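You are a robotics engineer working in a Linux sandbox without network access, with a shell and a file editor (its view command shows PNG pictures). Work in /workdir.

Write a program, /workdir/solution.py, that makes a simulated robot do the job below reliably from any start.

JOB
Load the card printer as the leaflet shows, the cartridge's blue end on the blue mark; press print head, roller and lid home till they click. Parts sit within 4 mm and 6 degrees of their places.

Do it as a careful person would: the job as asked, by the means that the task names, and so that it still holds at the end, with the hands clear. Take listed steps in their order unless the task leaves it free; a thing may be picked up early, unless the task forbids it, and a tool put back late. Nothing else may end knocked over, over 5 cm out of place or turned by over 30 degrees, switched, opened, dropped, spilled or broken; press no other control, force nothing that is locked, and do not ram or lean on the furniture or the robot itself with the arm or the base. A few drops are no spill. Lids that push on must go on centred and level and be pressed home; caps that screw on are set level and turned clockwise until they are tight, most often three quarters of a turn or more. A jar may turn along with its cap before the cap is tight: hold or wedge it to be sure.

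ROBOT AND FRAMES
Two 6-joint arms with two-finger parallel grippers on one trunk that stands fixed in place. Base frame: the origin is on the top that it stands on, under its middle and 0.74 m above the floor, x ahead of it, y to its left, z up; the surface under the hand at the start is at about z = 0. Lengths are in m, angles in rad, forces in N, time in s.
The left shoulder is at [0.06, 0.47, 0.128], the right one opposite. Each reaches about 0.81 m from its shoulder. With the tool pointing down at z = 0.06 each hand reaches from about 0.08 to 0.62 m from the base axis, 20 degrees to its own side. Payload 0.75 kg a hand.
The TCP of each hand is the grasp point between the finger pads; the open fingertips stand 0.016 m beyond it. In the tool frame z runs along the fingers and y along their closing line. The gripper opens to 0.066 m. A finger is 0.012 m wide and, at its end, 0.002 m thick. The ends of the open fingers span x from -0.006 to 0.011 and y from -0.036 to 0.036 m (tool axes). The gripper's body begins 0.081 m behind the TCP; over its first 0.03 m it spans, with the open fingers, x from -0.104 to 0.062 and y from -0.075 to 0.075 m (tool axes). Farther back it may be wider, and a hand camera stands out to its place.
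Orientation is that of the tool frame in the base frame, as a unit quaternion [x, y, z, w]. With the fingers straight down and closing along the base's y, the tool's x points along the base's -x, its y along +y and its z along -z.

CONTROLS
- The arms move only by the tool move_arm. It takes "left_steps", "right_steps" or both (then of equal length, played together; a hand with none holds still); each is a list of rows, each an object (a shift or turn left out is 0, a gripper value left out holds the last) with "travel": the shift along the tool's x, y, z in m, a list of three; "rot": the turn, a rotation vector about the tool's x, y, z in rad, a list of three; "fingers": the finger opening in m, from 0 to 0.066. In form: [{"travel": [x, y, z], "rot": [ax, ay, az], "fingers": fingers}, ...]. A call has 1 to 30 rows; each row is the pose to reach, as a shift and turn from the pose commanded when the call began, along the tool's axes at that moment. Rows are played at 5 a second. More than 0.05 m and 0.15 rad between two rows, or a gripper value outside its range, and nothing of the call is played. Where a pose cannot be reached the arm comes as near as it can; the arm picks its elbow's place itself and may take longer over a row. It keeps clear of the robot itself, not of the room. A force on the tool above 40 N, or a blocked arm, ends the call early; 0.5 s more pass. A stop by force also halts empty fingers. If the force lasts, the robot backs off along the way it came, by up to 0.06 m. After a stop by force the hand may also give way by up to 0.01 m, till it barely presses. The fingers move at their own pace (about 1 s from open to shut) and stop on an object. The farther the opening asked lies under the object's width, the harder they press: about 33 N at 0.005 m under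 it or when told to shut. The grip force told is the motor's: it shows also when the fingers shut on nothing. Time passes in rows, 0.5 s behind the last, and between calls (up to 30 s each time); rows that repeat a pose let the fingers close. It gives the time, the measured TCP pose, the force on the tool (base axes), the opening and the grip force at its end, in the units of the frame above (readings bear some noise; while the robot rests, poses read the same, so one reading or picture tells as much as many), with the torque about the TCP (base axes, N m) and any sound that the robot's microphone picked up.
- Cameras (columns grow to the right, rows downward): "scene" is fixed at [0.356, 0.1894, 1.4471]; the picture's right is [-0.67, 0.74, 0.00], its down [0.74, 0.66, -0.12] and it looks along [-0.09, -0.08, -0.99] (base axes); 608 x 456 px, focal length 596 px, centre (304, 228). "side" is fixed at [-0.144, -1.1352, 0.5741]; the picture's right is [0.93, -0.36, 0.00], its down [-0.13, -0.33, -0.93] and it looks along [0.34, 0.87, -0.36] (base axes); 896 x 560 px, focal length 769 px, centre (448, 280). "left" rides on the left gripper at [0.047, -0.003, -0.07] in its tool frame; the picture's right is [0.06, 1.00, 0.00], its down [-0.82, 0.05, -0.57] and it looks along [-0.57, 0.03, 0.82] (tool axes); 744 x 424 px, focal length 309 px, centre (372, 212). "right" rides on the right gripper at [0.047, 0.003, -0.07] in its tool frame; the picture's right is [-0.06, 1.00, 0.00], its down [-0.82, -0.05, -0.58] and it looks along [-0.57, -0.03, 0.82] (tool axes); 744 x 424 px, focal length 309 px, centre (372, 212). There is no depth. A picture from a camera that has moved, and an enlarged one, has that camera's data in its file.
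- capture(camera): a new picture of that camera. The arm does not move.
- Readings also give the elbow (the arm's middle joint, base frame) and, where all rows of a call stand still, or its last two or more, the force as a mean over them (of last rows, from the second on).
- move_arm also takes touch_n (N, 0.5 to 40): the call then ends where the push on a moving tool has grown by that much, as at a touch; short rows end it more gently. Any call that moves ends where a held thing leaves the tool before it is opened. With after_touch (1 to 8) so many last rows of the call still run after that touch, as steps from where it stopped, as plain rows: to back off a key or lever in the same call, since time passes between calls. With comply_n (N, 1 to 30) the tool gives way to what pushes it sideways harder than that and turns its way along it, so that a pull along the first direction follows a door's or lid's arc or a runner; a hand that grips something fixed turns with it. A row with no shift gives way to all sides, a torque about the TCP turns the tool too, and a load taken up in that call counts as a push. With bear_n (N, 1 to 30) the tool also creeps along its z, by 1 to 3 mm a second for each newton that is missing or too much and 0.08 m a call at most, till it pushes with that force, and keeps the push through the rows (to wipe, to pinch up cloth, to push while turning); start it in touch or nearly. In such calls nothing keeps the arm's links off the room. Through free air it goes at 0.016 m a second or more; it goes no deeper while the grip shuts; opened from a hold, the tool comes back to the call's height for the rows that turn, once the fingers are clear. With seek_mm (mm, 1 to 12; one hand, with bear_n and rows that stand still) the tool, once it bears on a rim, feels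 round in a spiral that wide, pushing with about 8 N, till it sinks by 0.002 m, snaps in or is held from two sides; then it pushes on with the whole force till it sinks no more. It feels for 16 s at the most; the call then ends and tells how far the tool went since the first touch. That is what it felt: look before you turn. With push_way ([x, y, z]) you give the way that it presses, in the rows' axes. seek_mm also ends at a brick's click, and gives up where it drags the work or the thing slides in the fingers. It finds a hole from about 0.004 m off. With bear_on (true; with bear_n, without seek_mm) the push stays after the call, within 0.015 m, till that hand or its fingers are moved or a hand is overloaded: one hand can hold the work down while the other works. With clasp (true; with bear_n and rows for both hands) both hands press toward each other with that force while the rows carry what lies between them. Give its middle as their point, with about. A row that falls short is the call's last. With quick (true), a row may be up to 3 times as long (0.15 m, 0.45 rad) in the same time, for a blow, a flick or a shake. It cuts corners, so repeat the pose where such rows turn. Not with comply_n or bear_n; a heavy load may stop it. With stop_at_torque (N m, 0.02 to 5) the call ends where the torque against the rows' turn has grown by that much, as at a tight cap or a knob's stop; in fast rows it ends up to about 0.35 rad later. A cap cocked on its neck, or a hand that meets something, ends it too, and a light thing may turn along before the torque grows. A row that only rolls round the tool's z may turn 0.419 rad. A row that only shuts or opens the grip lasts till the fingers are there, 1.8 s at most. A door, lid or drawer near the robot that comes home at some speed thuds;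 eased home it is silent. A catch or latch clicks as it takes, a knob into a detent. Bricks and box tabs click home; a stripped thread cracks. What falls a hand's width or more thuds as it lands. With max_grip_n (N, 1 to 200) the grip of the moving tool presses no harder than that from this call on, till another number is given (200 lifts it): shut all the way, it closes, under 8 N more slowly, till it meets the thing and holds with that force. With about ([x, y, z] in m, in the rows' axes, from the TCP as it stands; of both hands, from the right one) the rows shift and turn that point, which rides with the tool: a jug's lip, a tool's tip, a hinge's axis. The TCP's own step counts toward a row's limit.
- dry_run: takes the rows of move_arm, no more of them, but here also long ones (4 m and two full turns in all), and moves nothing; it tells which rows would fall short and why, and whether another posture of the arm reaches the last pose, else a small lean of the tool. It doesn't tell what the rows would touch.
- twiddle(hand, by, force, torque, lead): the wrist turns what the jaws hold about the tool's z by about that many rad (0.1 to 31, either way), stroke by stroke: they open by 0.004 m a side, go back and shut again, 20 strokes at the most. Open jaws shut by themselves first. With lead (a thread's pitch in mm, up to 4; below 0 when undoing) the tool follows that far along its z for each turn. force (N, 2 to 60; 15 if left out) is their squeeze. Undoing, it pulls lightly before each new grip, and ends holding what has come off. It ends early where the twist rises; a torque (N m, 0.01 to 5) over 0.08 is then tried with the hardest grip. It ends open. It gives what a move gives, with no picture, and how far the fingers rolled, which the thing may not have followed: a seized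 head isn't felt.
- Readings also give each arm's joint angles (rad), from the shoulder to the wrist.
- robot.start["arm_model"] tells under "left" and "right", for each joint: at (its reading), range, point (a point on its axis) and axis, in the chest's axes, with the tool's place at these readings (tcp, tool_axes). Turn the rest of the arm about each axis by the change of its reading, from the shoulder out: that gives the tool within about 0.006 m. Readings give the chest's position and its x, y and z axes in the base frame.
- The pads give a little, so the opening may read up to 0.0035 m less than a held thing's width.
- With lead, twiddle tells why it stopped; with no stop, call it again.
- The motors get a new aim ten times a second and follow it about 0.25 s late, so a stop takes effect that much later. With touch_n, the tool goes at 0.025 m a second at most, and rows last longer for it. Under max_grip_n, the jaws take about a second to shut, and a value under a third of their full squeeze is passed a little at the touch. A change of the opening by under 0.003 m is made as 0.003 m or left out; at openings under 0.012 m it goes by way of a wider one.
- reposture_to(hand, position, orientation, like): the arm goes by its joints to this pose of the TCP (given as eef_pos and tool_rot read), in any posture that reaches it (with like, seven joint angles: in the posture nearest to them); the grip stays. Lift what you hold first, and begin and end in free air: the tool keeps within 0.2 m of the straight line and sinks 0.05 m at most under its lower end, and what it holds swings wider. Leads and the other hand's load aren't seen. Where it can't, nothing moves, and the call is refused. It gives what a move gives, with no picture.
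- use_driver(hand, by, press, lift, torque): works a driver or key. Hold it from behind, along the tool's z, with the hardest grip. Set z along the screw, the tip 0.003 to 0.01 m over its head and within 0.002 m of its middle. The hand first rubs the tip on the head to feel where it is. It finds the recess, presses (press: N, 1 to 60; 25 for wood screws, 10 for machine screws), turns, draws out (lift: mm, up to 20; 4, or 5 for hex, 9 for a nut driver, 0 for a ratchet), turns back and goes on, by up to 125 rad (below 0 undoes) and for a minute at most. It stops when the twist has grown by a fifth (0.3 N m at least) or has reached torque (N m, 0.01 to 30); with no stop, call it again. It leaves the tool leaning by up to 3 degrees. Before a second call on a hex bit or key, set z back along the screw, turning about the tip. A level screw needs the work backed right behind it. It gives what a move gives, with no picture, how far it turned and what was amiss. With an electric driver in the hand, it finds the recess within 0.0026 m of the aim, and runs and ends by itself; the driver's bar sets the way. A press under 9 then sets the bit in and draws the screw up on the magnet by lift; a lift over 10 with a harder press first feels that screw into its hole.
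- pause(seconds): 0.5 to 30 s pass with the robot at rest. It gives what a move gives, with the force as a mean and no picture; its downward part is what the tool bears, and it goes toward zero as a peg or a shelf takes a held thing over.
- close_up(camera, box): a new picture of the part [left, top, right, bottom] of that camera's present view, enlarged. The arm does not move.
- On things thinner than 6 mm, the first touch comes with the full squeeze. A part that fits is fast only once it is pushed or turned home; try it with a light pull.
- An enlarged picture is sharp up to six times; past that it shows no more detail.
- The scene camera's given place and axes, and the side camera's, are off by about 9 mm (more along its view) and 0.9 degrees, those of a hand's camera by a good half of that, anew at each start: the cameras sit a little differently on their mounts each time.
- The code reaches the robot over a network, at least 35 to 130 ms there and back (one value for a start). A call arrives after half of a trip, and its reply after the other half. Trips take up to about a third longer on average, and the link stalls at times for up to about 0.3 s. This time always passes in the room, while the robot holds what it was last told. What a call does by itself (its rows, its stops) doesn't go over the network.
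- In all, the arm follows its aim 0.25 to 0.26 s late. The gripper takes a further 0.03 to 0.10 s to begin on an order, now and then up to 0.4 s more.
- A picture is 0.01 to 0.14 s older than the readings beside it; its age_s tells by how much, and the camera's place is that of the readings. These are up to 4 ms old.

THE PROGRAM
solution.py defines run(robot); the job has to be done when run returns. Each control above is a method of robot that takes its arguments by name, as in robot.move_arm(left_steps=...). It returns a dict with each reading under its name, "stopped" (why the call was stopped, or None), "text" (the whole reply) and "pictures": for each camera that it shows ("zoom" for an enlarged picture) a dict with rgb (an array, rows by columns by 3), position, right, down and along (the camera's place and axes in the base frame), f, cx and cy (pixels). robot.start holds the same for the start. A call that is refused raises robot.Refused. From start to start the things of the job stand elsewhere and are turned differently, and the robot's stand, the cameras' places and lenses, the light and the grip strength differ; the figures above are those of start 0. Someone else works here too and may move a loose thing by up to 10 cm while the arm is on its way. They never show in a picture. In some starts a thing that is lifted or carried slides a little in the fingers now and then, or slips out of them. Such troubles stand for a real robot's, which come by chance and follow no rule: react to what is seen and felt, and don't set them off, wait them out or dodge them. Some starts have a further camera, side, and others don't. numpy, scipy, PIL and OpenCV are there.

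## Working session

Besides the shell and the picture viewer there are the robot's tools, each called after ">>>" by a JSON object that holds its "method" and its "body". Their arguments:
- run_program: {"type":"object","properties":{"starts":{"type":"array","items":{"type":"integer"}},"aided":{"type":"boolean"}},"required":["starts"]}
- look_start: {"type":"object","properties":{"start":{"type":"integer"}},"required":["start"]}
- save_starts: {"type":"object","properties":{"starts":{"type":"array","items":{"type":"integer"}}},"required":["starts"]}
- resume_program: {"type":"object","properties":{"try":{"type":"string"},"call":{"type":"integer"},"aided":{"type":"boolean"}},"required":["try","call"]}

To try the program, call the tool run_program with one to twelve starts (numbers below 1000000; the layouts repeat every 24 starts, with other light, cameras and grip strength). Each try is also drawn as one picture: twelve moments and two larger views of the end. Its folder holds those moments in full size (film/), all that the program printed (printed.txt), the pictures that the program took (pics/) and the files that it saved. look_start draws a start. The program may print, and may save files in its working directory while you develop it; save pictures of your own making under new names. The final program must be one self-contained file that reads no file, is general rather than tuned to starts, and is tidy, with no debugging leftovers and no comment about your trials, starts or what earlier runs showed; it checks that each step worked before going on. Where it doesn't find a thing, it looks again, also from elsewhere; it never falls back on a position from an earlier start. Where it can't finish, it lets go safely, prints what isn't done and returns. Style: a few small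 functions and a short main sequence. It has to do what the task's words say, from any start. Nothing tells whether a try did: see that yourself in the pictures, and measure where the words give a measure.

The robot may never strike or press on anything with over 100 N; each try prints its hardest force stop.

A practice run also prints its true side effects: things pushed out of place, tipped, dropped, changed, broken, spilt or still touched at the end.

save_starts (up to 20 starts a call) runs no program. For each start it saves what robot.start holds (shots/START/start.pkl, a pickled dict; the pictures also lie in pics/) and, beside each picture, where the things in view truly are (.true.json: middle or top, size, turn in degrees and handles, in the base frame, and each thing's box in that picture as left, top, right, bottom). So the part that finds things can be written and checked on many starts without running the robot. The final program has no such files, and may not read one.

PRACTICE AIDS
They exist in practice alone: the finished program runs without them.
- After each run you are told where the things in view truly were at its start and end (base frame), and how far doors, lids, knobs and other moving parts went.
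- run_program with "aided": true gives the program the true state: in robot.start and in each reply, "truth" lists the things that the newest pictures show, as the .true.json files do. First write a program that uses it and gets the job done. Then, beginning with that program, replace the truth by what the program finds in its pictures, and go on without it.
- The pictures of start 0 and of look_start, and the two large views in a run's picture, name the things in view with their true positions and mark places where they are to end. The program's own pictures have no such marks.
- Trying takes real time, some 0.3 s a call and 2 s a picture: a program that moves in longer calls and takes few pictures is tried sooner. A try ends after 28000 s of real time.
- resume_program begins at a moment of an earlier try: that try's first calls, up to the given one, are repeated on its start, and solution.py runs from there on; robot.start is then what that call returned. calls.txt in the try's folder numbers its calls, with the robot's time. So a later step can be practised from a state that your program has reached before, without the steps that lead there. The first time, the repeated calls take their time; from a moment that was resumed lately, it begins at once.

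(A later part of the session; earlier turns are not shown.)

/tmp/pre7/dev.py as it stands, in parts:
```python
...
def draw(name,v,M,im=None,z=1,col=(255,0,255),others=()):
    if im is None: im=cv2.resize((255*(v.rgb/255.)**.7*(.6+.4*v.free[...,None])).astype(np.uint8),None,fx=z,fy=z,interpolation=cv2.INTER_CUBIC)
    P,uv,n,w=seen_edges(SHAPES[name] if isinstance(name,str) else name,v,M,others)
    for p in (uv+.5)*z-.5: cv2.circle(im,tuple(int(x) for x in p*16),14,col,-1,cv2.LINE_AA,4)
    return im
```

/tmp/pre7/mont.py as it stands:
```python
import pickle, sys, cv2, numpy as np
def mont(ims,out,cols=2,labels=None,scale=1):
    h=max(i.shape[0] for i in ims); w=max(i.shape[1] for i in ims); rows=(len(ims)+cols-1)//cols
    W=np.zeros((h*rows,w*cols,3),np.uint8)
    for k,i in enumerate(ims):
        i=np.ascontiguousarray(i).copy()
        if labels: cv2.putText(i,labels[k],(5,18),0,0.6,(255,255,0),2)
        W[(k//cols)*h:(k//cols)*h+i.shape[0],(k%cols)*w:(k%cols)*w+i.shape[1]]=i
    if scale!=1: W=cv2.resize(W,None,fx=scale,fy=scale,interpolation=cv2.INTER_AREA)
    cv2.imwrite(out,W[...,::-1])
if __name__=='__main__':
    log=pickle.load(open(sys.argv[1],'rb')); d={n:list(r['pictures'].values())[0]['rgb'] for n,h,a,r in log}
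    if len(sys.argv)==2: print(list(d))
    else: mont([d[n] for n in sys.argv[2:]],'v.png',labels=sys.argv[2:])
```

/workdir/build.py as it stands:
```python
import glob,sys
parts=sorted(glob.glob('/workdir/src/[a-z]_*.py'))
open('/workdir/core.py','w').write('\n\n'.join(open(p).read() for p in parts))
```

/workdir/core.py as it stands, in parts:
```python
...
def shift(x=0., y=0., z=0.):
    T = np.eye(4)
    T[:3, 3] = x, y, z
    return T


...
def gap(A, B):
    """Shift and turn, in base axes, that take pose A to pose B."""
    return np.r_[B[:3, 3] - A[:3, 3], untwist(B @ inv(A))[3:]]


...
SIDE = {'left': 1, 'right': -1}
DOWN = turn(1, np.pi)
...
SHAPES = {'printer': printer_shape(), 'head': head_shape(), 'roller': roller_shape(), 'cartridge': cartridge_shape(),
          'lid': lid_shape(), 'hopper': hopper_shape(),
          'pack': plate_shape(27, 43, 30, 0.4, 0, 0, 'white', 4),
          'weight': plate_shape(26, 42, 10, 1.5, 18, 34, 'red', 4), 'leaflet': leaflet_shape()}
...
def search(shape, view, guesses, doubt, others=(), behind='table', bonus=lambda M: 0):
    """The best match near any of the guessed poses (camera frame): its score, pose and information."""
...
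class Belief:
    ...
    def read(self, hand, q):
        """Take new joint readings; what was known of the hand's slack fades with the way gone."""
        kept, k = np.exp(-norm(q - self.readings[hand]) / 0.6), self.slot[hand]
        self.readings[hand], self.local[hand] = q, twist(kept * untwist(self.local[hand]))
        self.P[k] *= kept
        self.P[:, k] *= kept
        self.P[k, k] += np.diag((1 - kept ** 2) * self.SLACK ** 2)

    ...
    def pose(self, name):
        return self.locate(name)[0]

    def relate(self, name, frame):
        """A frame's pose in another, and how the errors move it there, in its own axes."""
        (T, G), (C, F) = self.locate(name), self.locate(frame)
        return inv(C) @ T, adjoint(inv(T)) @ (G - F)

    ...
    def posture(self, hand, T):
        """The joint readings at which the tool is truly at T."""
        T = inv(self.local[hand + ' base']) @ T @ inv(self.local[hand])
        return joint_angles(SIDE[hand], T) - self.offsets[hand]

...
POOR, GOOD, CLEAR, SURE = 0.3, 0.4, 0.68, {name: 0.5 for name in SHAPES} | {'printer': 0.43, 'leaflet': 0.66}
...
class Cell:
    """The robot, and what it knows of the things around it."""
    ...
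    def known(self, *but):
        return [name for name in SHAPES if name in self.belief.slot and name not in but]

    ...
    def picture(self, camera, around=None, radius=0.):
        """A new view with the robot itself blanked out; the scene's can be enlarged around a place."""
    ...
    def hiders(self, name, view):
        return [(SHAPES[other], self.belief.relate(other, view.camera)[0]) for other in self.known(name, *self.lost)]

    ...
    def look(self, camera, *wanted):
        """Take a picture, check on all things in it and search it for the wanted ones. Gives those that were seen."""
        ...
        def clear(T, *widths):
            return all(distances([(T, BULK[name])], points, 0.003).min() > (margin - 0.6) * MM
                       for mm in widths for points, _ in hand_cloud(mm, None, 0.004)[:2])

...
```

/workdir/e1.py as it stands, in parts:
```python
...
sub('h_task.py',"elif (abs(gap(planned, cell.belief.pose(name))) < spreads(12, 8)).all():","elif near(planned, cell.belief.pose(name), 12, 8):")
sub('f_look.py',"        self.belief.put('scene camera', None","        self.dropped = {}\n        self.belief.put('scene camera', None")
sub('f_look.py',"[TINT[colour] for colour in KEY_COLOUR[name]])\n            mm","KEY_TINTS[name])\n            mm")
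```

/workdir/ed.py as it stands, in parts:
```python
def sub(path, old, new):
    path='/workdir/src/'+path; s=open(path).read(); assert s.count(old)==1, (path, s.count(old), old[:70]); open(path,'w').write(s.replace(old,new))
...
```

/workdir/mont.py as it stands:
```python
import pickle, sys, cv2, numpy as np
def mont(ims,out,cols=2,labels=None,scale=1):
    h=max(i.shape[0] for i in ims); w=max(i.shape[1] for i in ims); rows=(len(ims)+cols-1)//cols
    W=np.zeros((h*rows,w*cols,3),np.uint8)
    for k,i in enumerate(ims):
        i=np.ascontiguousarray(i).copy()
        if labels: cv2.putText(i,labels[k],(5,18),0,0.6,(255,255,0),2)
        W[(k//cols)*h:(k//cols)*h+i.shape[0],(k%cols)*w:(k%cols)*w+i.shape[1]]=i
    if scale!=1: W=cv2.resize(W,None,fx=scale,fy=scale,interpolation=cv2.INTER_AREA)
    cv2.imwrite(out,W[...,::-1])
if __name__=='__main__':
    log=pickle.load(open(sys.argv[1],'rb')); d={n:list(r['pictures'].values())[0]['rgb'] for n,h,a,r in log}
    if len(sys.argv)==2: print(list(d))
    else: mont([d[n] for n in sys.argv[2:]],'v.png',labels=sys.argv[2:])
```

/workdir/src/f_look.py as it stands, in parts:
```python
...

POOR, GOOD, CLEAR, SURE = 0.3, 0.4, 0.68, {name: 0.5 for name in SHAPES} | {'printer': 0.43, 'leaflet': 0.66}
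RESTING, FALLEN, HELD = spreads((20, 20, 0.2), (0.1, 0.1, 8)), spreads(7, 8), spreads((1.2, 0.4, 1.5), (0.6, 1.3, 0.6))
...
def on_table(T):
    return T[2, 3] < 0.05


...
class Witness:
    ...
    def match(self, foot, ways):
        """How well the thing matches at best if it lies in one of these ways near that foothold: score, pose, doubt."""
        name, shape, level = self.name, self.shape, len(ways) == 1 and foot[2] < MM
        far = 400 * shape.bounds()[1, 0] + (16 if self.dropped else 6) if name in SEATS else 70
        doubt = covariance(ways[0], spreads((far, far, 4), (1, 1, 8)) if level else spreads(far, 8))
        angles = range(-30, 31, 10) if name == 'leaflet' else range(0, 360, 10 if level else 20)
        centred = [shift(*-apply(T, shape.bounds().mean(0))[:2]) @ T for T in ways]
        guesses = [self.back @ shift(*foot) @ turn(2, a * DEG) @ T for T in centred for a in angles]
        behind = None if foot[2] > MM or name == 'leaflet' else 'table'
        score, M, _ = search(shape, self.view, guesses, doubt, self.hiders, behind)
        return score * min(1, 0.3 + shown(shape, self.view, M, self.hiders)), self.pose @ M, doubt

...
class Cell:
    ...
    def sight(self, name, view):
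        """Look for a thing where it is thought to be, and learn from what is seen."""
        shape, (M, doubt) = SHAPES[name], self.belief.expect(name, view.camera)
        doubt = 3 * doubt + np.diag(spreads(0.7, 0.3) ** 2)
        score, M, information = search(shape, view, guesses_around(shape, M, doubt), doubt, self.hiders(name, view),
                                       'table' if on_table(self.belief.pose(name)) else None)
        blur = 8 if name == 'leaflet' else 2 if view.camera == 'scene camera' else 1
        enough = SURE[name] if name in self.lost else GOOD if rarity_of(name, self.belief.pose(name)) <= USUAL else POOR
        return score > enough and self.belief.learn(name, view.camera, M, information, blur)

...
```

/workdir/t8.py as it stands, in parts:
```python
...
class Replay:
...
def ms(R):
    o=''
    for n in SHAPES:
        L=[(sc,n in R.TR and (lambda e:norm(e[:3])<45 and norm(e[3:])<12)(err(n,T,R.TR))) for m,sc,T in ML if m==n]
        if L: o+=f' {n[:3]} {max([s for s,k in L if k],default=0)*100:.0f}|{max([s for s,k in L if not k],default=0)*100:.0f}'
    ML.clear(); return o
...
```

```bash
cd /workdir && cat src/h_task.py
```

```text
# ---------------------------------------------------------------- the job

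# Where the left hand looks around from (the right one mirrors it): x, y, heading and lean.
LOOKOUTS = [(0.2, 0.25, -30, 10), (0.25, 0.12, -70, 5), (0.3, 0.42, 0, 0), (0.2, 0.5, -90, 0), (0.42, 0.33, -90, 5),
            (0.36, 0.25, -170, 0), (0.3, 0.25, 80, 0)]


def use(cell, hand):
    """The arm of that hand, with the other one out of its way."""
    park(cell, cell.arms['left' if hand == 'right' else 'right'])
    return cell.arms[hand]


def look_around(cell, lookouts, *wanted):
    for hand, side in SIDE.items():
        for x, y, heading, tilt in lookouts:
            travel(cell, use(cell, hand), shift(x, y * side, 0.27) @ turn(2, heading * side * DEG) @ turn(1, -tilt * DEG) @ DOWN)
            cell.look(hand, *wanted)


def find(cell, *wanted):
    """Search from one place after another till none of these things is lost."""
    for lookout in LOOKOUTS:
        if cell.lost.intersection(wanted):
            park(cell, *cell.arms.values())
            cell.look('scene', *SHAPES)
        if cell.lost.intersection(wanted):
            look_around(cell, [lookout], *wanted)
        for name in cell.lost.intersection(wanted, SEATS):
            cell.dropped.setdefault(name, [])
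    return cell.lost.isdisjoint(wanted)


def look_at(cell, arm, name):
    """Whether the hand's camera sees the part; for a dropped one, all ways that it may lie are weighed anew."""
    cell.lost |= cell.dropped.keys() & {name}
    return name in cell.look(arm.hand, name)


def examine(cell, name):
    """Look at a dropped part from close by, from a side that it has not been seen from."""
    shape, obstacles = SHAPES[name], obstacles_but(cell, name)
    middle = apply(cell.belief.pose(name), shape.bounds().mean(0))
    sides = [unit(witness.pose[:3, 3] - middle) for witness in cell.dropped[name]]

    def cost(hand, T):
        eye, room = (T @ cell.mounts[hand])[:3, 3], clearance(cell, obstacles, hand, cell.belief.posture(hand, T), OPEN)
        hidden = distances(obstacles, np.linspace(eye, middle, 40)).min() < 0
        alike = max((side @ unit(eye - middle) for side in sides), default=0)
        return 0.5 * strain(cell, hand, T[None], OPEN)[0] + 10 * max(0, 1.5 - room) + 3 * hidden + 4 * alike

    ahead = inv(shift(*[0.047, 0, -0.07] + (0.11 + 1.5 * shape.bounds().max()) * np.array([-0.42, 0, 0.91])))
    poses = [shift(*middle) @ turn(2, heading * DEG) @ turn(1, tilt * DEG) @ DOWN @ ahead
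             for heading in range(0, 360, 20) for tilt in (-25, 0, 25)]
    price, hand, T = min(((cost(hand, T), hand, T) for hand in SIDE for T in poses), key=lambda item: item[0])
    if price < 12:
        arm = use(cell, hand)
        arm.grip(OPEN)
        travel(cell, arm, T)
        look_at(cell, arm, name)


def seat_near(cell, name, T):
    """The part's pose in its holder when it is seated, whichever way round is nearer to pose T."""
    return min(twins(name, SEATS[name].pose), key=lambda S: norm(gap(cell.belief.pose(SEATS[name].holder) @ S, T)))


def seated(cell, name):
    """Whether the part is known to sit in its place; if so, it is from then on kept as a part of its holder."""
    belief, seat = cell.belief, SEATS[name]
    if name in cell.lost or seat.clicks and name not in cell.clicked:
        return False
    M, doubt = belief.expect(name, seat.holder)
    off = abs(gap(seat_near(cell, name, belief.pose(name)), M)) + np.sqrt(np.diag(doubt))
    if (off > spreads((4, 4, 3.5), 4.5)).any():
        return False
    belief.put(name, seat.holder, M, spreads(0.8, 0.8))
    return True


def fallen(cell, name):
    """Note that a part is somewhere under where it was last thought to be."""
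    T, obstacles = cell.belief.pose(name), obstacles_but(cell, name) + [(EYE, TABLE)]
    points = apply(T, cloud(box_corners(SHAPES[name]) * [0.85, 0.85, 1], 0.005))
    T = shift(z=-next(h for h in itertools.count(0, 0.002) if distances(obstacles, points - [0, 0, h]).min() < 0)) @ T
    cell.belief.put(name, None, *((rested(name, T), RESTING) if on_table(T) else (T, FALLEN)))
    cell.lose(name)


def next_move(cell, name, failures):
    """Find a part and plan for it; a dropped one needs two witnesses, and more if there seems no way to move it."""
    for looks in range(5):
        if not find(cell, 'printer', name):
            raise Hopeless('nowhere to be seen: ' + ', '.join(cell.lost.intersection(['printer', name])))
        if name not in cell.dropped or len(cell.dropped[name]) > 1 or looks > 1:
            move = plan(cell, name, failures)
            if move:
                return move
            cell.dropped.setdefault(name, [])
        examine(cell, name)
    raise Hopeless(f'no hand can move the {name}')


def reach_for(cell, name, failures):
    """Bring a hand over a part, till it is seen where the plan has it."""
    for _ in range(5):
        move = next_move(cell, name, failures)
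        arm, planned = use(cell, move.grasp.hand), cell.belief.pose(name)
        arm.grip(OPEN)
        if move.last:
            travel(cell, arm, shift(z=LIFT) @ move.goal @ move.grasp.tool)
            cell.look(arm.hand)
        travel(cell, arm, planned @ move.pick @ BACK)
        cell.belief.loosen(name, spreads((3, 3, 0.7), (0.3, 0.3, 2)), inv(planned) @ shift(*planned[:3, 3]))
        if not look_at(cell, arm, name):
            cell.lost.add(name)
            failures.append((move.grasp, 0.3))
        elif near(planned, cell.belief.pose(name), 12, 8):
            return arm, move
    raise Trouble(f'the {name} is not where it was seen')


def pick_up(cell, arm, name, move):
    belief, grasp, arm.grasp = cell.belief, move.grasp, move.grasp
    arm.grip(grasp.opening)
    arm.line(belief.pose(name) @ move.pick @ shift(z=-0.025))
    if name not in cell.look(arm.hand):
        raise Trouble(f'the {name} has gone', 0.3)
    T = belief.pose(name) @ move.pick
    arm.settle(T, 1.5 * MM, T @ shift(z=-0.028))
    miss = untwist(inv(belief.pose(arm.hand) @ PAD) @ T @ PAD)
    if norm(miss[:3]) > 5 * MM:
        raise Trouble(f'the fingers do not get round the {name}')
    arm.grip(0., max_grip_n=SEATS[name].grip)
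    if not arm.holds(grasp.thickness):
        raise Trouble(f'the fingers missed the {name}')
    cell.hold(name, arm, PAD @ twist(miss * [1, 0, 1, 0, 1, 0]) @ inv(PAD) @ inv(grasp.tool))
    cell.clicked.discard(name)
    cell.dropped.pop(name, None)
    arm.line(shift(z=LIFT) @ T)


class Carry:
    """A part in a hand, on its way to a pose in its holder (None: on the table)."""

    def __init__(self, cell, arm, holder, goal):
        self.cell, self.arm, self.holder, self.goal = cell, arm, holder, goal
        self.belief, self.grasp, self.name, self.aside = cell.belief, arm.grasp, arm.grasp.part, EYE

    def tool(self, height):
        return shift(z=height) @ self.aside @ self.belief.pose(self.holder) @ self.goal @ inv(self.belief.local[self.name])

    def off(self):
        return gap(self.aside @ self.belief.pose(self.holder) @ self.goal, self.belief.pose(self.name))

    def check(self):
        """See that the part is still held, how it sits, and that the hand can put it down like that."""
        cell, arm = self.cell, self.arm
        if not arm.holds(self.grasp.thickness):
            raise Trouble(f'the {self.name} has slipped out', SLIP)
        cell.look(arm.hand)
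        if norm(untwist(self.belief.local[self.name] @ self.grasp.tool)[3:]) > 5 * DEG:
            T = self.tool(0)
            room = clearance(cell, obstacles_but(cell, self.name), arm.hand, self.belief.posture(arm.hand, T), arm.width)
            if room < 0 or np.isinf(strain(cell, arm.hand, T[None], arm.width, 0.1)[0]):
                raise Trouble(f'the {self.name} has turned in the fingers', 0.5)

    def arrive(self, height):
        self.check()
        travel(self.cell, self.arm, self.tool(max(LIFT, height + 0.01)))
        self.check()
        self.arm.line(self.tool(height))
        self.check()

    def let_go(self, pose, sigma):
        self.arm.follow([self.arm.q] * 2, free=False)
        self.arm.grip(self.grasp.opening)
        self.belief.put(self.name, self.holder, pose, sigma)
        self.arm.line(self.belief.pose(self.arm.hand) @ BACK)
        self.arm.grasp = None

    def set_down(self):
        """Lower the part till the table holds the hand back, let go, and see how it has come to rest."""
        self.arrive(16 * MM)
        for height in np.arange(6, -15, -4) * MM:
            self.arm.line(self.tool(height), 3 * MM, free=False)
            if self.off()[2] > height + (3.5 if height > 0 else 2) * MM:
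                break
        self.let_go(rested(self.name, self.belief.pose(self.name)), spreads((2, 2, 0.2), (0.1, 0.1, 3)))
        self.cell.lost |= {self.name}.intersection(SMALL)
        if rarity_of(self.name, self.goal) > USUAL:
            self.cell.lose(self.name)
        self.cell.look(self.arm.hand, self.name)

    def line_up(self, height):
        for _ in range(3):
            self.arm.settle(self.tool(height), 0.8 * MM, self.tool(height + 8 * MM))
            self.check()
            off = self.off()
            if abs(off[2] - height) < 2 * MM and norm(off[:2]) < 1.2 * MM and norm(off[3:]) < 1.5 * DEG:
                break

    def askew(self):
        return norm(self.off()[3:5]) > 3.5 * DEG

    def sinks_to(self, height):
        """Lower the part, feeling round where it catches. If it tips, the next try aims away from its high side."""
        for radius in (0, 2 * MM, 3.5 * MM):
            T = self.tool(height - MM)
            if radius:
                circle = [shift(radius * np.cos(a), radius * np.sin(a)) @ T for a in np.arange(9) * np.pi / 4]
                self.arm.follow([self.belief.posture(self.arm.hand, V) for V in circle + [T]], free=False)
            else:
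                self.arm.line(T, 3 * MM, free=False)
            if self.arm.clicked:
                return True
            self.check()
            if self.askew():
                self.aside = shift(*1.5 * MM * unit(np.cross(self.off()[3:], [0, 0, 1]))) @ self.aside
                return False
            if self.off()[2] < height + 3 * MM:
                return True
        return False

    def press(self):
        """Push down harder and harder till it clicks, or the robot stops the push."""
        with contextlib.suppress(Trouble):
            for force in (8, 14, 20, 25, 30, 35, 40):
                if not self.arm.clicked:
                    T = self.tool(self.off()[2] - MM)
                    self.arm.follow([self.belief.posture(self.arm.hand, T)] * 3, force, free=False)
        return self.arm.clicked

    def goes_in(self, seat):
        self.line_up(seat.depth + 4 * MM)
        if seat.clicks:
            self.sinks_to(0)
            return self.arm.clicked or not self.askew() and self.press()
        return self.sinks_to(max(0, seat.depth - 12 * MM)) and (seat.depth < 12 * MM or self.sinks_to(0))

    def insert(self):
        seat, self.arm.clicked = SEATS[self.name], False
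        self.arrive(seat.depth + 0.012)
        for _ in range(3):
            if self.goes_in(seat):
                break
            self.arm.line(self.tool(seat.depth + 0.012))
            self.check()
        else:
            raise Trouble(f'the {self.name} does not go in')
        if seat.clicks:
            self.cell.clicked.add(self.name)
        self.let_go(self.goal, spreads(0.6, 0.6) if seat.clicks else spreads(1.5, 2))
        if self.name not in self.cell.look(self.arm.hand) and not seat.clicks:
            fallen(self.cell, self.name)


def recover(cell, arm):
    """Get the hand empty and clear, and its part back on the table if it is still held."""
    grasp, name = arm.grasp, arm.grasp.part
    arm.follow([arm.q] * 8, free=False)
    if cell.load_of(arm.hand) and arm.holds(grasp.thickness):
        arm.line(shift(z=LIFT) @ cell.belief.pose(arm.hand))
        return Carry(cell, arm, None, resting_place(cell, arm.hand, name, grasp.opening)).set_down()
    if cell.load_of(arm.hand):
        fallen(cell, name)
    cell.lose(name)
    arm.grip(max(grasp.opening, arm.width))
    if cell.belief.pose(arm.hand)[2, 3] < 0.2:
        arm.line(cell.belief.pose(arm.hand) @ BACK)
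    arm.grasp = None


def load(cell, name):
    """Move a part, and move it again, till it is seen in its place."""
    failures = []
    for _ in range(25):
        try:
            for arm in cell.busy():
                recover(cell, arm)
            if seated(cell, name):
                return
            arm, move = reach_for(cell, name, failures)
            if seated(cell, name):
                return
            pick_up(cell, arm, name, move)
            if move.last:
                Carry(cell, arm, SEATS[name].holder, seat_near(cell, name, move.goal)).insert()
            else:
                Carry(cell, arm, None, move.goal).set_down()
                failures.append((move.grasp, SLIP))
        except Trouble as trouble:
            failures += [(arm.grasp, trouble.blame) for arm in cell.busy()]
    raise Hopeless(f'the {name} does not go into its place')


def survey(cell):
    for hand in SIDE:
        cell.picture(hand)
    park(cell, *cell.arms.values())
    cell.look('scene', *SHAPES)
    look_around(cell, LOOKOUTS[:2], *SHAPES)
    find(cell, *SHAPES)
    park(cell, *cell.arms.values())
    cell.first_witness = Witness(cell, None, cell.picture('scene'))


def withdraw(cell):
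    """Put down what is still held, and take both hands away."""
    for _ in range(3):
        with contextlib.suppress(Trouble, Hopeless, cell.robot.Refused):
            for arm in cell.busy():
                recover(cell, arm)
            return park(cell, *cell.arms.values())


def run(robot):
    cell, to_load = Cell(robot), list(SEATS)
    try:
        survey(cell)
        while to_load:
            load(cell, to_load[0])
            to_load.pop(0)
    except (Trouble, Hopeless, robot.Refused) as reason:
        print(f'Not loaded: {", ".join(to_load)} ({reason}).')
    withdraw(cell)
```

```bash
cd /workdir && export OMP_NUM_THREADS=1 && python build.py && cat t8.py && cat sm.sh && (timeout 550 python t8.py 0 1 2 > a.txt 2>&1 & timeout 550 python t8.py 3 4 5 > b.txt 2>&1; wait; cat a.txt b.txt)
```

```text
from dev import *
import core
from t3 import err
class Replay:
    def __init__(s,S):
        s.start,log=pickle.load(open(f'runs/014_start{S}/log.pkl','rb'))
        s.caps=[(k['camera'],a) for n,k,a in log if n=='capture']
        z=[a['pictures']['zoom']['rgb'] for n,k,a in log if n=='close_up']
        s.M=np.vstack([np.hstack(z[i*3:i*3+3]) for i in range(3)]); s.log=log
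        th={}
        for a in [s.start]+[a for _,_,a in log]:
            for t in a.get('truth',[]): th[t['name']]=t
        s.TR=truth(th.values())
        s.TR['printer']=shift(*s.TR['printer'][:2,3])
        if 'leaflet' in s.TR:
            T=s.TR['leaflet']; s.TR['leaflet']=shift(*T[:2,3])@turn(2,np.arctan2(T[1,0],T[0,0]))@shift(-.022)@RESTS['leaflet'][0][0]
    def capture(s,camera): return s.caps[s.i][1]
    def close_up(s,camera,box):
        p=s.start['pictures']['scene']; H,W=p['rgb'].shape[:2]; z=W/(box[2]-box[0]); k=z/3
        A=np.array([[k,0,-box[0]*z+.5*k-.5],[0,k,-box[1]*z+.5*k-.5]])
        return {'pictures':{'zoom':dict(p,rgb=cv2.warpAffine(s.M,A,(W,H),flags=cv2.INTER_CUBIC),f=p['f']*z,cx=(p['cx']-box[0])*z,cy=(p['cy']-box[1])*z)}}
om=Witness.best_pose; ML=[]
def mt(s,*a):
    r=om(s,*a); ML.append((s.name,r[0],r[1])); return r
Witness.best_pose=mt
def rep(c,R): return ' '.join(f'{n[:3]}:'+('LOST' if n in c.lost else '?' if n not in R.TR else '%.0f/%.0f'%(lambda e:(norm(e[:3]),norm(e[3:])))(err(n,c.belief.pose(n),R.TR))) for n in SHAPES)
def ms(R):
    o=''
    for n in SHAPES:
        L=[(sc,n in R.TR and (lambda e:norm(e[:3])<45 and norm(e[3:])<12)(err(n,T,R.TR))) for m,sc,T in ML if m==n]
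        if L: o+=f' {n[:3]} {max([s for s,k in L if k],default=0)*100:.0f}|{max([s for s,k in L if not k],default=0)*100:.0f}'
    ML.clear(); return o
if __name__=='__main__':
  for S in map(int,sys.argv[1:]):
    R=Replay(S); c=Cell(R); t=time.time()
    for i,(cam,a) in enumerate(R.caps):
        R.i=i
        if i<2: c.picture(cam); continue
        if i in(2,6):
            for h in SIDE: c.belief.read(h,c.belief.posture(h,shift(.22,.5*SIDE[h],.283)@DOWN))
        seen=c.look(cam,*SHAPES); m=ms(R)
        if i==2: print(S,'scene',m)
        elif m or c.lost: print('   ',i,m,'lost',c.lost or '')
    print('  end',rep(c,R),f'{time.time()-t:.0f}s',flush=True)
# sm.sh RUNDIR : short summary
grep -E "PLAN|INJECT|fell|TROUBLE|HOPELESS|SEATED|MOVED|EXAMINE|d[0-9] |END|Error|body" runs/$1/trace.txt | grep -v "injected: the" | sed -E 's/ (pri|hea|rol|car|lid|hop|pac|wei|lea)[0-9]+\/[0-9]+//g; s/ printer \(.*//; s/ t=[0-9.]*//' | awk -v a=${2:-0} -v b=${3:-9999} '{n=substr($1,2)+0} n>=a&&n<=b' | cut -c1-${4:-140}
0 scene  pri 53|25 hea 77|0 rol 72|0 car 67|0 lid 71|28 hop 53|44 pac 83|45 wei 83|0 lea 83|32
  end pri:9/0 hea:9/1 rol:11/1 car:10/0 lid:8/0 hop:8/0 pac:11/0 wei:10/0 lea:10/0 18s
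1 scene  pri 60|26 hea 68|0 rol 60|22 car 71|0 lid 67|0 hop 58|40 pac 72|53 wei 76|0 lea 74|43
  end pri:5/0 hea:2/0 rol:4/1 car:5/1 lid:8/0 hop:6/0 pac:3/0 wei:4/0 lea:55/0 18s
2 scene  pri 54|26 hea 64|0 rol 69|0 car 69|0 lid 66|0 hop 66|38 pac 69|53 wei 76|33 lea 79|45
  end pri:5/1 hea:1/0 rol:1/0 car:2/0 lid:7/0 hop:5/0 pac:1/0 wei:2/1 lea:3/1 17s
3 scene  pri 56|26 hea 66|0 rol 72|0 car 71|0 lid 66|26 hop 0|31 pac 71|26 wei 78|0 lea 79|43
    3  hop 43|-15 lost {'hopper'}
    4  hop 0|18 lost {'hopper'}
    5  hop 0|32 lost {'hopper'}
    6  hop 39|42 lost {'hopper'}
    7  hop 0|32 lost {'hopper'}
    8  hop 55|24 lost 
  end pri:8/0 hea:6/0 rol:9/0 car:10/1 lid:10/0 hop:8/0 pac:8/0 wei:8/1 lea:9/0 25s
4 scene  pri 51|28 hea 73|0 rol 65|0 car 68|0 lid 66|0 hop 60|31 pac 0|49 wei 83|0 lea 81|56
    3  pac 45|29 lost {'pack'}
    4  pac 73|30 lost 
  end pri:13/0 hea:12/1 rol:12/1 car:14/0 lid:16/0 hop:13/1 pac:15/0 wei:12/0 lea:17/0 18s
5 scene  pri 58|26 hea 0|61 rol 68|0 car 69|0 lid 62|25 hop 54|28 pac 75|44 wei 74|0 lea 75|49
  end pri:5/1 hea:4/17 rol:3/1 car:3/1 lid:7/0 hop:5/0 pac:2/0 wei:2/1 lea:5/0 18s
```

```bash
cd /workdir && export OMP_NUM_THREADS=1 && cat > t10.py <<'E'
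from t8 import *
R=Replay(1)
for i,a in enumerate([R.start]+[a for _,_,a in R.log]):
    for t in a.get('truth',[]):
        if 'leaf' in t['name']: print(i,t['centre'],t['yaw'],t['tilt'])
c=Cell(R)
for i,(cam,a) in enumerate(R.caps):
    R.i=i
    if i<2: c.picture(cam); continue
    if i in(2,6):
        for h in SIDE: c.belief.read(h,c.belief.posture(h,shift(.22,.5*SIDE[h],.283)@DOWN))
    seen=c.look(cam,*SHAPES); print(i,cam,'leaflet' in seen,c.belief.pose('leaflet')[:3,3].round(3),R.TR['leaflet'][:3,3].round(3))
    if i==2:
        v=c.picture(cam); im=v.rgb.copy()
        for n in c.known(*c.lost): draw(n,v,c.belief.relate(n,v.camera)[0],im,1,(255,0,255),c.hiders(n,v))
        cv2.imwrite('v.png',cv2.resize(im[...,::-1],None,fx=1.5,fy=1.5))
E
python t10.py | uniq -f1; echo '{}' > inject.json; cat solution.py
```

```text
0 [0.605, -0.036, 0.133] -87.0 0
2 scene True [ 0.53 -0.03  0.13] [ 0.58 -0.04  0.13]
3 left True [ 0.53 -0.02  0.13] [ 0.58 -0.04  0.13]
4 left True [ 0.53 -0.03  0.13] [ 0.58 -0.04  0.13]
5 left False [ 0.53 -0.03  0.13] [ 0.58 -0.04  0.13]
6 right True [ 0.53 -0.04  0.13] [ 0.58 -0.04  0.13]
7 right True [ 0.53 -0.03  0.13] [ 0.58 -0.04  0.13]
8 right False [ 0.53 -0.03  0.13] [ 0.58 -0.04  0.13]
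import sys; sys.path.insert(0,'/workdir')
from wrap import run
```

View /workdir/v.png

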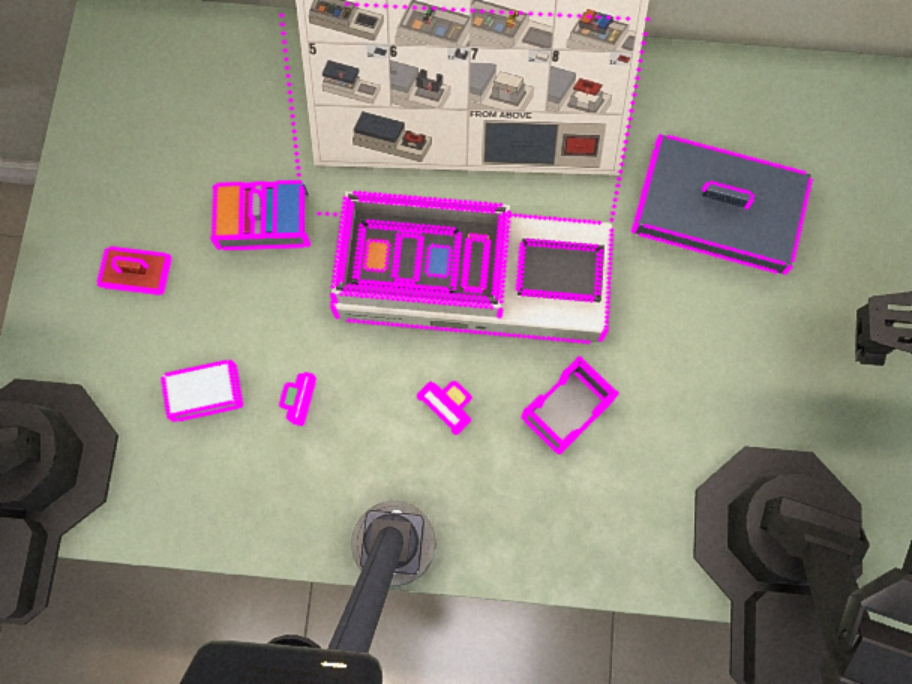

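```bash
cd /workdir && export OMP_NUM_THREADS=1 && cat > t10.py <<'E'
from t8 import *
import glob
mode=sys.argv[1]
if mode=='table':
    os_=core.search
    def s2(shape,view,guesses,doubt,others=(),behind='table',*a,**k):
        return os_(shape,view,guesses,doubt,others,'table' if shape is SHAPES['leaflet'] else behind,*a,**k)
    core.search=s2; core.SURE['leaflet']=.5
for S in range(12):
    R=Replay(S); c=Cell(R); o=''
    for i,(cam,a) in enumerate(R.caps):
        R.i=i
        if i<2: c.picture(cam); continue
        if i in(2,6):
            for h in SIDE: c.belief.read(h,c.belief.posture(h,shift(.22,.5*SIDE[h],.283)@DOWN))
        seen=c.look(cam,'printer','leaflet')
        if i==2: o=ms(R)
        if i in (2,len(R.caps)-1): o+=' '+str(((c.belief.pose('leaflet')[:2,3]-R.TR['leaflet'][:2,3])*1e3).round() if 'leaflet' not in c.lost else 'LOST')
    ML.clear()
    print(S,o,R.TR['leaflet'][:2,3],R.TR['printer'][:2,3],flush=True)
E
(python t10.py none > a.txt 2>&1 & python t10.py table > b.txt 2>&1; wait; cat a.txt b.txt)
```

```text
0  pri 53|25 lea 83|32 [-15.  26.] [-3.  2.] [0.54 0.01] [ 0.3  -0.01]
1  pri 60|26 lea 74|43 [-48.   6.] [-82.  17.] [ 0.58 -0.04] [ 0.35 -0.07]
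2  pri 54|26 lea 79|45 [-6. -6.] [-3. -4.] [ 0.59 -0.01] [ 0.35 -0.01]
3  pri 56|26 lea 79|43 [7. 4.] [4. 4.] [0.61 0.04] [0.35 0.04]
4  pri 51|28 lea 81|56 [20. 31.] [8. 6.] [ 0.52 -0.09] [ 0.3  -0.07]
5  pri 58|26 lea 75|49 [-6.  4.] [-8. -9.] [0.54 0.07] [ 0.35 -0.07]
6  pri 56|35 lea 79|32 [ 4. 11.] [-2.  1.] [ 0.55 -0.12] [ 0.35 -0.07]
7  pri 58|0 lea 77|0 [10. -6.] [-5. -4.] [0.55 0.05] [0.35 0.04]
8  pri 53|34 lea 80|30 [  1. -22.] [-1. -7.] [ 0.6  -0.04] [ 0.35 -0.07]
9  pri 54|54 lea 78|43 [  7. -36.] [-4. -4.] [0.58 0.01] [ 0.35 -0.01]
10  pri 55|25 lea 78|55 [  6. -40.] [ -3. -10.] [0.59 0.03] [0.35 0.04]
11  pri 52|32 lea 77|43 [-8. -3.] [-1. -1.] [ 0.6  -0.07] [ 0.35 -0.07]
Traceback (most recent call last):
  File "/workdir/t10.py", line 1, in <module>
    from t8 import *
  File "/workdir/t8.py", line 1, in <module>
    from dev import *
  File "/workdir/dev.py", line 6, in <module>
    np.set_printoptions(precision=2,suppress=True,linewidth=200)
    ^^
NameError: name 'np' is not defined
```

```bash
cd /workdir && export OMP_NUM_THREADS=1 && head -8 dev.py; python t10.py table
```

```text
import pickle, json, time, os, sys
os.system('python3 /workdir/build.py')
sys.path.insert(0,'/workdir')
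from core import *
from mont import mont
np.set_printoptions(precision=2,suppress=True,linewidth=200)
U=np.r_[[1e3]*3,[1/DEG]*3]
def rd(r,h):
0  pri 53|25 lea 82|39 [-15.  26.] [-3.  2.] [0.54 0.01] [ 0.3  -0.01]
1  pri 60|26 lea 75|40 [1. 1.] [-6.  1.] [ 0.58 -0.04] [ 0.35 -0.07]
2  pri 54|26 lea 78|42 [-6. -6.] [-3. -4.] [ 0.59 -0.01] [ 0.35 -0.01]
3  pri 56|26 lea 76|48 [7. 4.] [4. 4.] [0.61 0.04] [0.35 0.04]
4  pri 51|28 lea 81|57 [20. 31.] [8. 6.] [ 0.52 -0.09] [ 0.3  -0.07]
5  pri 58|26 lea 72|47 [-6.  4.] [-8. -9.] [0.54 0.07] [ 0.35 -0.07]
6  pri 56|35 lea 75|30 [ 4. 11.] [-2.  1.] [ 0.55 -0.12] [ 0.35 -0.07]
7  pri 58|0 lea 74|0 [10. -6.] [-4. -5.] [0.55 0.05] [0.35 0.04]
8  pri 53|34 lea 79|32 [  1. -22.] [-1. -7.] [ 0.6  -0.04] [ 0.35 -0.07]
9  pri 54|54 lea 77|36 [  7. -36.] [-4. -4.] [0.58 0.01] [ 0.35 -0.01]
10  pri 55|25 lea 77|54 [  6. -40.] [ -3. -10.] [0.59 0.03] [0.35 0.04]
11  pri 52|32 lea 76|48 [-8. -3.] [-1. -1.] [ 0.6  -0.07] [ 0.35 -0.07]
```

```bash
cd /workdir && export OMP_NUM_THREADS=1 && cat > build.py <<'E'
import glob,os
parts=sorted(glob.glob('/workdir/src/[a-z]_*.py'))
t=f'/workdir/core.tmp{os.getpid()}'
open(t,'w').write('\n\n'.join(open(p).read() for p in parts))
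os.replace(t,'/workdir/core.py')
E
python - <<'E'
from ed import *
sub('f_look.py' if False else 'f_look', "", "") if False else None
import inspect,ed
print(inspect.getsource(ed))
E
cat > t11.py <<'E'
from t8 import *
R=Replay(9); c=Cell(R)
for i,(cam,a) in enumerate(R.caps[:3]):
    R.i=i
    if i<2: c.picture(cam); continue
    for h in SIDE: c.belief.read(h,c.belief.posture(h,shift(.22,.5*SIDE[h],.283)@DOWN))
    c.look(cam,'printer')
for n,s,T in ML: print(n,round(s,3),gap(R.TR[n],T)*U)
E
python t11.py
```

```text
def sub(path, old, new):
    path='/workdir/src/'+path; s=open(path).read(); assert s.count(old)==1, (path, s.count(old), old[:70]); open(path,'w').write(s.replace(old,new))
def cut(path, a, b, new):
    path='/workdir/src/'+path; s=open(path).read(); i=s.index(a); j=s.index(b,i) if b else len(s); open(path,'w').write(s[:i]+new+s[j:])

printer 0.544 [ 16.68 -42.58  -0.37  -0.76  -0.4    0.13]
printer 0.544 [ 16.71 -42.64  -0.51  -0.7   -0.49   0.05]
printer 0.348 [ 47.34 -38.5   -0.23  -0.06  -0.35  14.41]
printer 0.315 [  15.35   88.31   -1.07    0.28    0.01 -179.81]
```

```bash
cd /workdir && export OMP_NUM_THREADS=1 && python - <<'E'
from ed import *
sub('f_look.py',"behind = None if foot[2] > MM or name == 'leaflet' else 'table'\n        score, M, _ = search(shape, self.view, guesses, doubt, self.hiders, behind)","score, M, _ = search(shape, self.view, guesses, doubt, self.hiders, 'table' if foot[2] < MM else None)")
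sub('f_look.py',"'leaflet': 0.66","'leaflet': 0.64")
E
python t10.py none; echo '{"cap":1800}' > inject.json
```

```text
0  pri 53|25 lea 82|39 [-15.  26.] [-3.  2.] [0.54 0.01] [ 0.3  -0.01]
1  pri 60|26 lea 75|40 [-48.   6.] [-82.  17.] [ 0.58 -0.04] [ 0.35 -0.07]
2  pri 54|26 lea 78|42 [-6. -6.] [-3. -4.] [ 0.59 -0.01] [ 0.35 -0.01]
3  pri 56|26 lea 76|48 [7. 4.] [4. 4.] [0.61 0.04] [0.35 0.04]
4  pri 51|28 lea 81|57 [20. 31.] [8. 6.] [ 0.52 -0.09] [ 0.3  -0.07]
5  pri 58|26 lea 72|47 [-6.  4.] [-8. -9.] [0.54 0.07] [ 0.35 -0.07]
6  pri 56|35 lea 75|30 [ 4. 11.] [-2.  1.] [ 0.55 -0.12] [ 0.35 -0.07]
7  pri 58|0 lea 74|0 [10. -6.] [-5. -4.] [0.55 0.05] [0.35 0.04]
8  pri 53|34 lea 79|32 [  1. -22.] [-1. -7.] [ 0.6  -0.04] [ 0.35 -0.07]
9  pri 54|54 lea 77|36 [  7. -36.] [-4. -4.] [0.58 0.01] [ 0.35 -0.01]
10  pri 55|25 lea 77|54 [  6. -40.] [ -3. -10.] [0.59 0.03] [0.35 0.04]
11  pri 52|32 lea 76|48 [-8. -3.] [-1. -1.] [ 0.6  -0.07] [ 0.35 -0.07]
```

```bash
cd /workdir && export OMP_NUM_THREADS=1 && python - <<'E'
from ed import *
sub('f_look.py',"'table' if on_table(self.belief.pose(name)) else None)","'table' if name == 'leaflet' or on_table(self.belief.pose(name)) else None)")
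E
python t10.py none | head -3
```

```text
0  pri 53|25 lea 82|39 [-15.  26.] [-3.  2.] [0.54 0.01] [ 0.3  -0.01]
1  pri 60|26 lea 75|40 [1. 1.] [-6.  1.] [ 0.58 -0.04] [ 0.35 -0.07]
2  pri 54|26 lea 78|42 [-6. -6.] [-3. -4.] [ 0.59 -0.01] [ 0.35 -0.01]Traceback (most recent call last):
  File "/workdir/t10.py", line 20, in <module>
    print(S,o,R.TR['leaflet'][:2,3],R.TR['printer'][:2,3],flush=True)
    ~~~~~^^^^^^^^^^^^^^^^^^^^^^^^^^^^^^^^^^^^^^^^^^^^^^^^^^^^^^^^^^^^
BrokenPipeError: [Errno 32] Broken pipe
Exception ignored on flushing sys.stdout:
BrokenPipeError: [Errno 32] Broken pipe
```

>>> {"method": "run_program", "body": {"starts": [24,25,26,27,28,29], "aided": true}}

```text
start 24: the program ran to its end; ended at 1028 s after 425 calls; force stops 0; side effects: none; picture: runs/025_start24/film.png
truly, at the start (base frame, m): ribbon cartridge middle [0.349, 0.266, 0.031], turned -5.0 degrees; card hopper middle [0.162, -0.159, 0.028], turned 96.0 degrees; blank card pack middle [0.255, 0.377, 0.015], turned -41.0 degrees; card weight middle [0.118, 0.225, 0.017], turned 6.0 degrees; print head middle [0.413, 0.098, 0.012], turned -174.0 degrees; cleaning roller middle [0.559, 0.336, 0.01], turned 46.0 degrees; printer lid middle [0.328, -0.341, 0.028], turned -93.0 degrees; card printer middle [0.305, -0.015, 0.053], turned -90.0 degrees; card printer leaflet middle [0.564, 0.01, 0.133], turned -86.0 degrees
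truly, at the end (base frame, m): ribbon cartridge middle [0.305, 0.071, 0.091], turned -90.0 degrees; card hopper middle [0.306, -0.126, 0.088], turned -90.0 degrees; blank card pack middle [0.306, -0.126, 0.079], turned -90.0 degrees; card weight middle [0.305, -0.127, 0.111], turned -90.0 degrees; print head middle [0.305, 0.07, 0.075], turned -90.0 degrees; cleaning roller middle [0.305, -0.018, 0.082], turned 90.0 degrees; printer lid middle [0.305, 0.05, 0.126], turned 90.0 degrees

start 25: the program ran to its end; ended at 848 s after 371 calls; force stops 0; side effects: none; picture: runs/025_start25/film.png
truly, at the start (base frame, m): ribbon cartridge middle [0.411, 0.225, 0.031], turned -83.0 degrees; card hopper middle [0.188, -0.2, 0.028], turned 140.0 degrees; blank card pack middle [0.167, 0.267, 0.015], turned 108.0 degrees; card weight middle [0.323, 0.387, 0.017], turned 88.0 degrees; print head middle [0.171, 0.147, 0.012], turned 83.0 degrees; cleaning roller middle [0.184, -0.05, 0.01], turned -40.0 degrees; printer lid middle [0.487, -0.388, 0.028], turned 79.0 degrees; card printer middle [0.355, -0.065, 0.053], turned -90.0 degrees; card printer leaflet middle [0.605, -0.036, 0.133], turned -87.0 degrees
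truly, at the end (base frame, m): ribbon cartridge middle [0.355, 0.02, 0.091], turned -90.0 degrees; card hopper middle [0.355, -0.176, 0.088], turned -90.0 degrees; blank card pack middle [0.355, -0.177, 0.079], turned -90.0 degrees; card weight middle [0.356, -0.177, 0.111], turned -91.0 degrees; print head middle [0.355, 0.02, 0.075], turned 90.0 degrees; cleaning roller middle [0.355, -0.068, 0.082], turned -91.0 degrees; printer lid middle [0.355, 0.0, 0.126], turned -90.0 degrees

start 26: the program ran to its end; ended at 1080 s after 263 calls; force stops 0; side effects: none; picture: runs/025_start26/film.png
truly, at the start (base frame, m): ribbon cartridge middle [0.417, 0.221, 0.031], turned 7.0 degrees; card hopper middle [0.112, -0.141, 0.028], turned -85.0 degrees; blank card pack middle [0.358, 0.446, 0.015], turned -148.0 degrees; card weight middle [0.615, 0.306, 0.017], turned -121.0 degrees; print head middle [0.31, 0.283, 0.012], turned -173.0 degrees; cleaning roller middle [0.222, 0.247, 0.01], turned 93.0 degrees; printer lid middle [0.402, -0.4, 0.028], turned 98.0 degrees; card printer middle [0.355, -0.015, 0.053], turned -90.0 degrees; card printer leaflet middle [0.612, -0.014, 0.133], turned -92.0 degrees
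truly, at the end (base frame, m): ribbon cartridge middle [0.356, 0.07, 0.091], turned -90.0 degrees; card hopper middle [0.112, -0.141, 0.028], turned -85.0 degrees; blank card pack middle [0.358, 0.446, 0.015], turned -148.0 degrees; card weight middle [0.615, 0.306, 0.017], turned -121.0 degrees; print head middle [0.355, 0.07, 0.075], turned -90.0 degrees; printer lid middle [0.355, 0.05, 0.126], turned -90.0 degrees
HOPELESS no hand can move the hopper
Not loaded: hopper, pack, weight (no hand can move the hopper).

start 27: the program ran to its end; ended at 862 s after 384 calls; force stops 0; side effects: none; picture: runs/025_start27/film.png
truly, at the start (base frame, m): ribbon cartridge middle [0.561, 0.34, 0.031], turned 77.0 degrees; card hopper middle [0.116, -0.07, 0.028], turned 145.0 degrees; blank card pack middle [0.386, 0.304, 0.015], turned -64.0 degrees; card weight middle [0.487, 0.113, 0.017], turned 101.0 degrees; print head middle [0.168, 0.316, 0.012], turned -140.0 degrees; cleaning roller middle [0.599, 0.456, 0.01], turned 99.0 degrees; printer lid middle [0.444, -0.347, 0.028], turned 96.0 degrees; card printer middle [0.355, 0.035, 0.053], turned -90.0 degrees; card printer leaflet middle [0.634, 0.04, 0.133], turned -90.0 degrees
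truly, at the end (base frame, m): ribbon cartridge middle [0.355, 0.12, 0.091], turned -90.0 degrees; card hopper middle [0.355, -0.076, 0.088], turned 90.0 degrees; blank card pack middle [0.355, -0.075, 0.079], turned -90.0 degrees; card weight middle [0.356, -0.076, 0.111], turned -90.0 degrees; print head middle [0.355, 0.12, 0.075], turned -90.0 degrees; cleaning roller middle [0.355, 0.032, 0.082], turned 90.0 degrees; printer lid middle [0.355, 0.1, 0.126], turned 90.0 degrees

start 28: the program ran to its end; ended at 1104 s after 410 calls; force stops 0; side effects: none; picture: runs/025_start28/film.png
truly, at the start (base frame, m): ribbon cartridge middle [0.535, 0.224, 0.031], turned -109.0 degrees; card hopper middle [0.128, -0.118, 0.028], turned 34.0 degrees; blank card pack middle [0.377, 0.412, 0.015], turned -50.0 degrees; card weight middle [0.262, 0.215, 0.017], turned 5.0 degrees; print head middle [0.167, 0.144, 0.012], turned -135.0 degrees; cleaning roller middle [0.145, 0.018, 0.01], turned -49.0 degrees; printer lid middle [0.388, -0.465, 0.028], turned 109.0 degrees; card printer middle [0.305, -0.065, 0.053], turned -90.0 degrees; card printer leaflet middle [0.545, -0.087, 0.133], turned -89.0 degrees
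truly, at the end (base frame, m): ribbon cartridge middle [0.305, 0.02, 0.091], turned -90.0 degrees; card hopper middle [0.306, -0.176, 0.088], turned 90.0 degrees; blank card pack middle [0.306, -0.175, 0.079], turned -90.0 degrees; card weight middle [0.305, -0.177, 0.111], turned 90.0 degrees; print head middle [0.305, 0.02, 0.075], turned -90.0 degrees; cleaning roller middle [0.305, -0.068, 0.082], turned -90.0 degrees; printer lid middle [0.305, 0.0, 0.126], turned -90.0 degrees

start 29: the program ran to its end; ended at 1103 s after 416 calls; force stops 0; side effects: none; picture: runs/025_start29/film.png
truly, at the start (base frame, m): ribbon cartridge middle [0.299, 0.196, 0.031], turned -81.0 degrees; card hopper middle [0.174, -0.165, 0.028], turned -134.0 degrees; blank card pack middle [0.256, 0.334, 0.015], turned 153.0 degrees; card weight middle [0.398, 0.274, 0.017], turned 81.0 degrees; print head middle [0.163, -0.02, 0.012], turned -155.0 degrees; cleaning roller middle [0.179, 0.131, 0.01], turned -60.0 degrees; printer lid middle [0.274, -0.395, 0.028], turned 42.0 degrees; card printer middle [0.355, -0.065, 0.053], turned -90.0 degrees; card printer leaflet middle [0.564, 0.069, 0.133], turned -94.0 degrees
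truly, at the end (base frame, m): ribbon cartridge middle [0.355, 0.02, 0.091], turned -90.0 degrees; card hopper middle [0.354, -0.176, 0.088], turned -90.0 degrees; blank card pack middle [0.354, -0.176, 0.079], turned 90.0 degrees; card weight middle [0.354, -0.176, 0.111], turned -90.0 degrees; print head middle [0.355, 0.02, 0.075], turned 90.0 degrees; cleaning roller middle [0.355, -0.068, 0.082], turned -90.0 degrees; printer lid middle [0.355, 0.0, 0.126], turned -90.0 degrees
```

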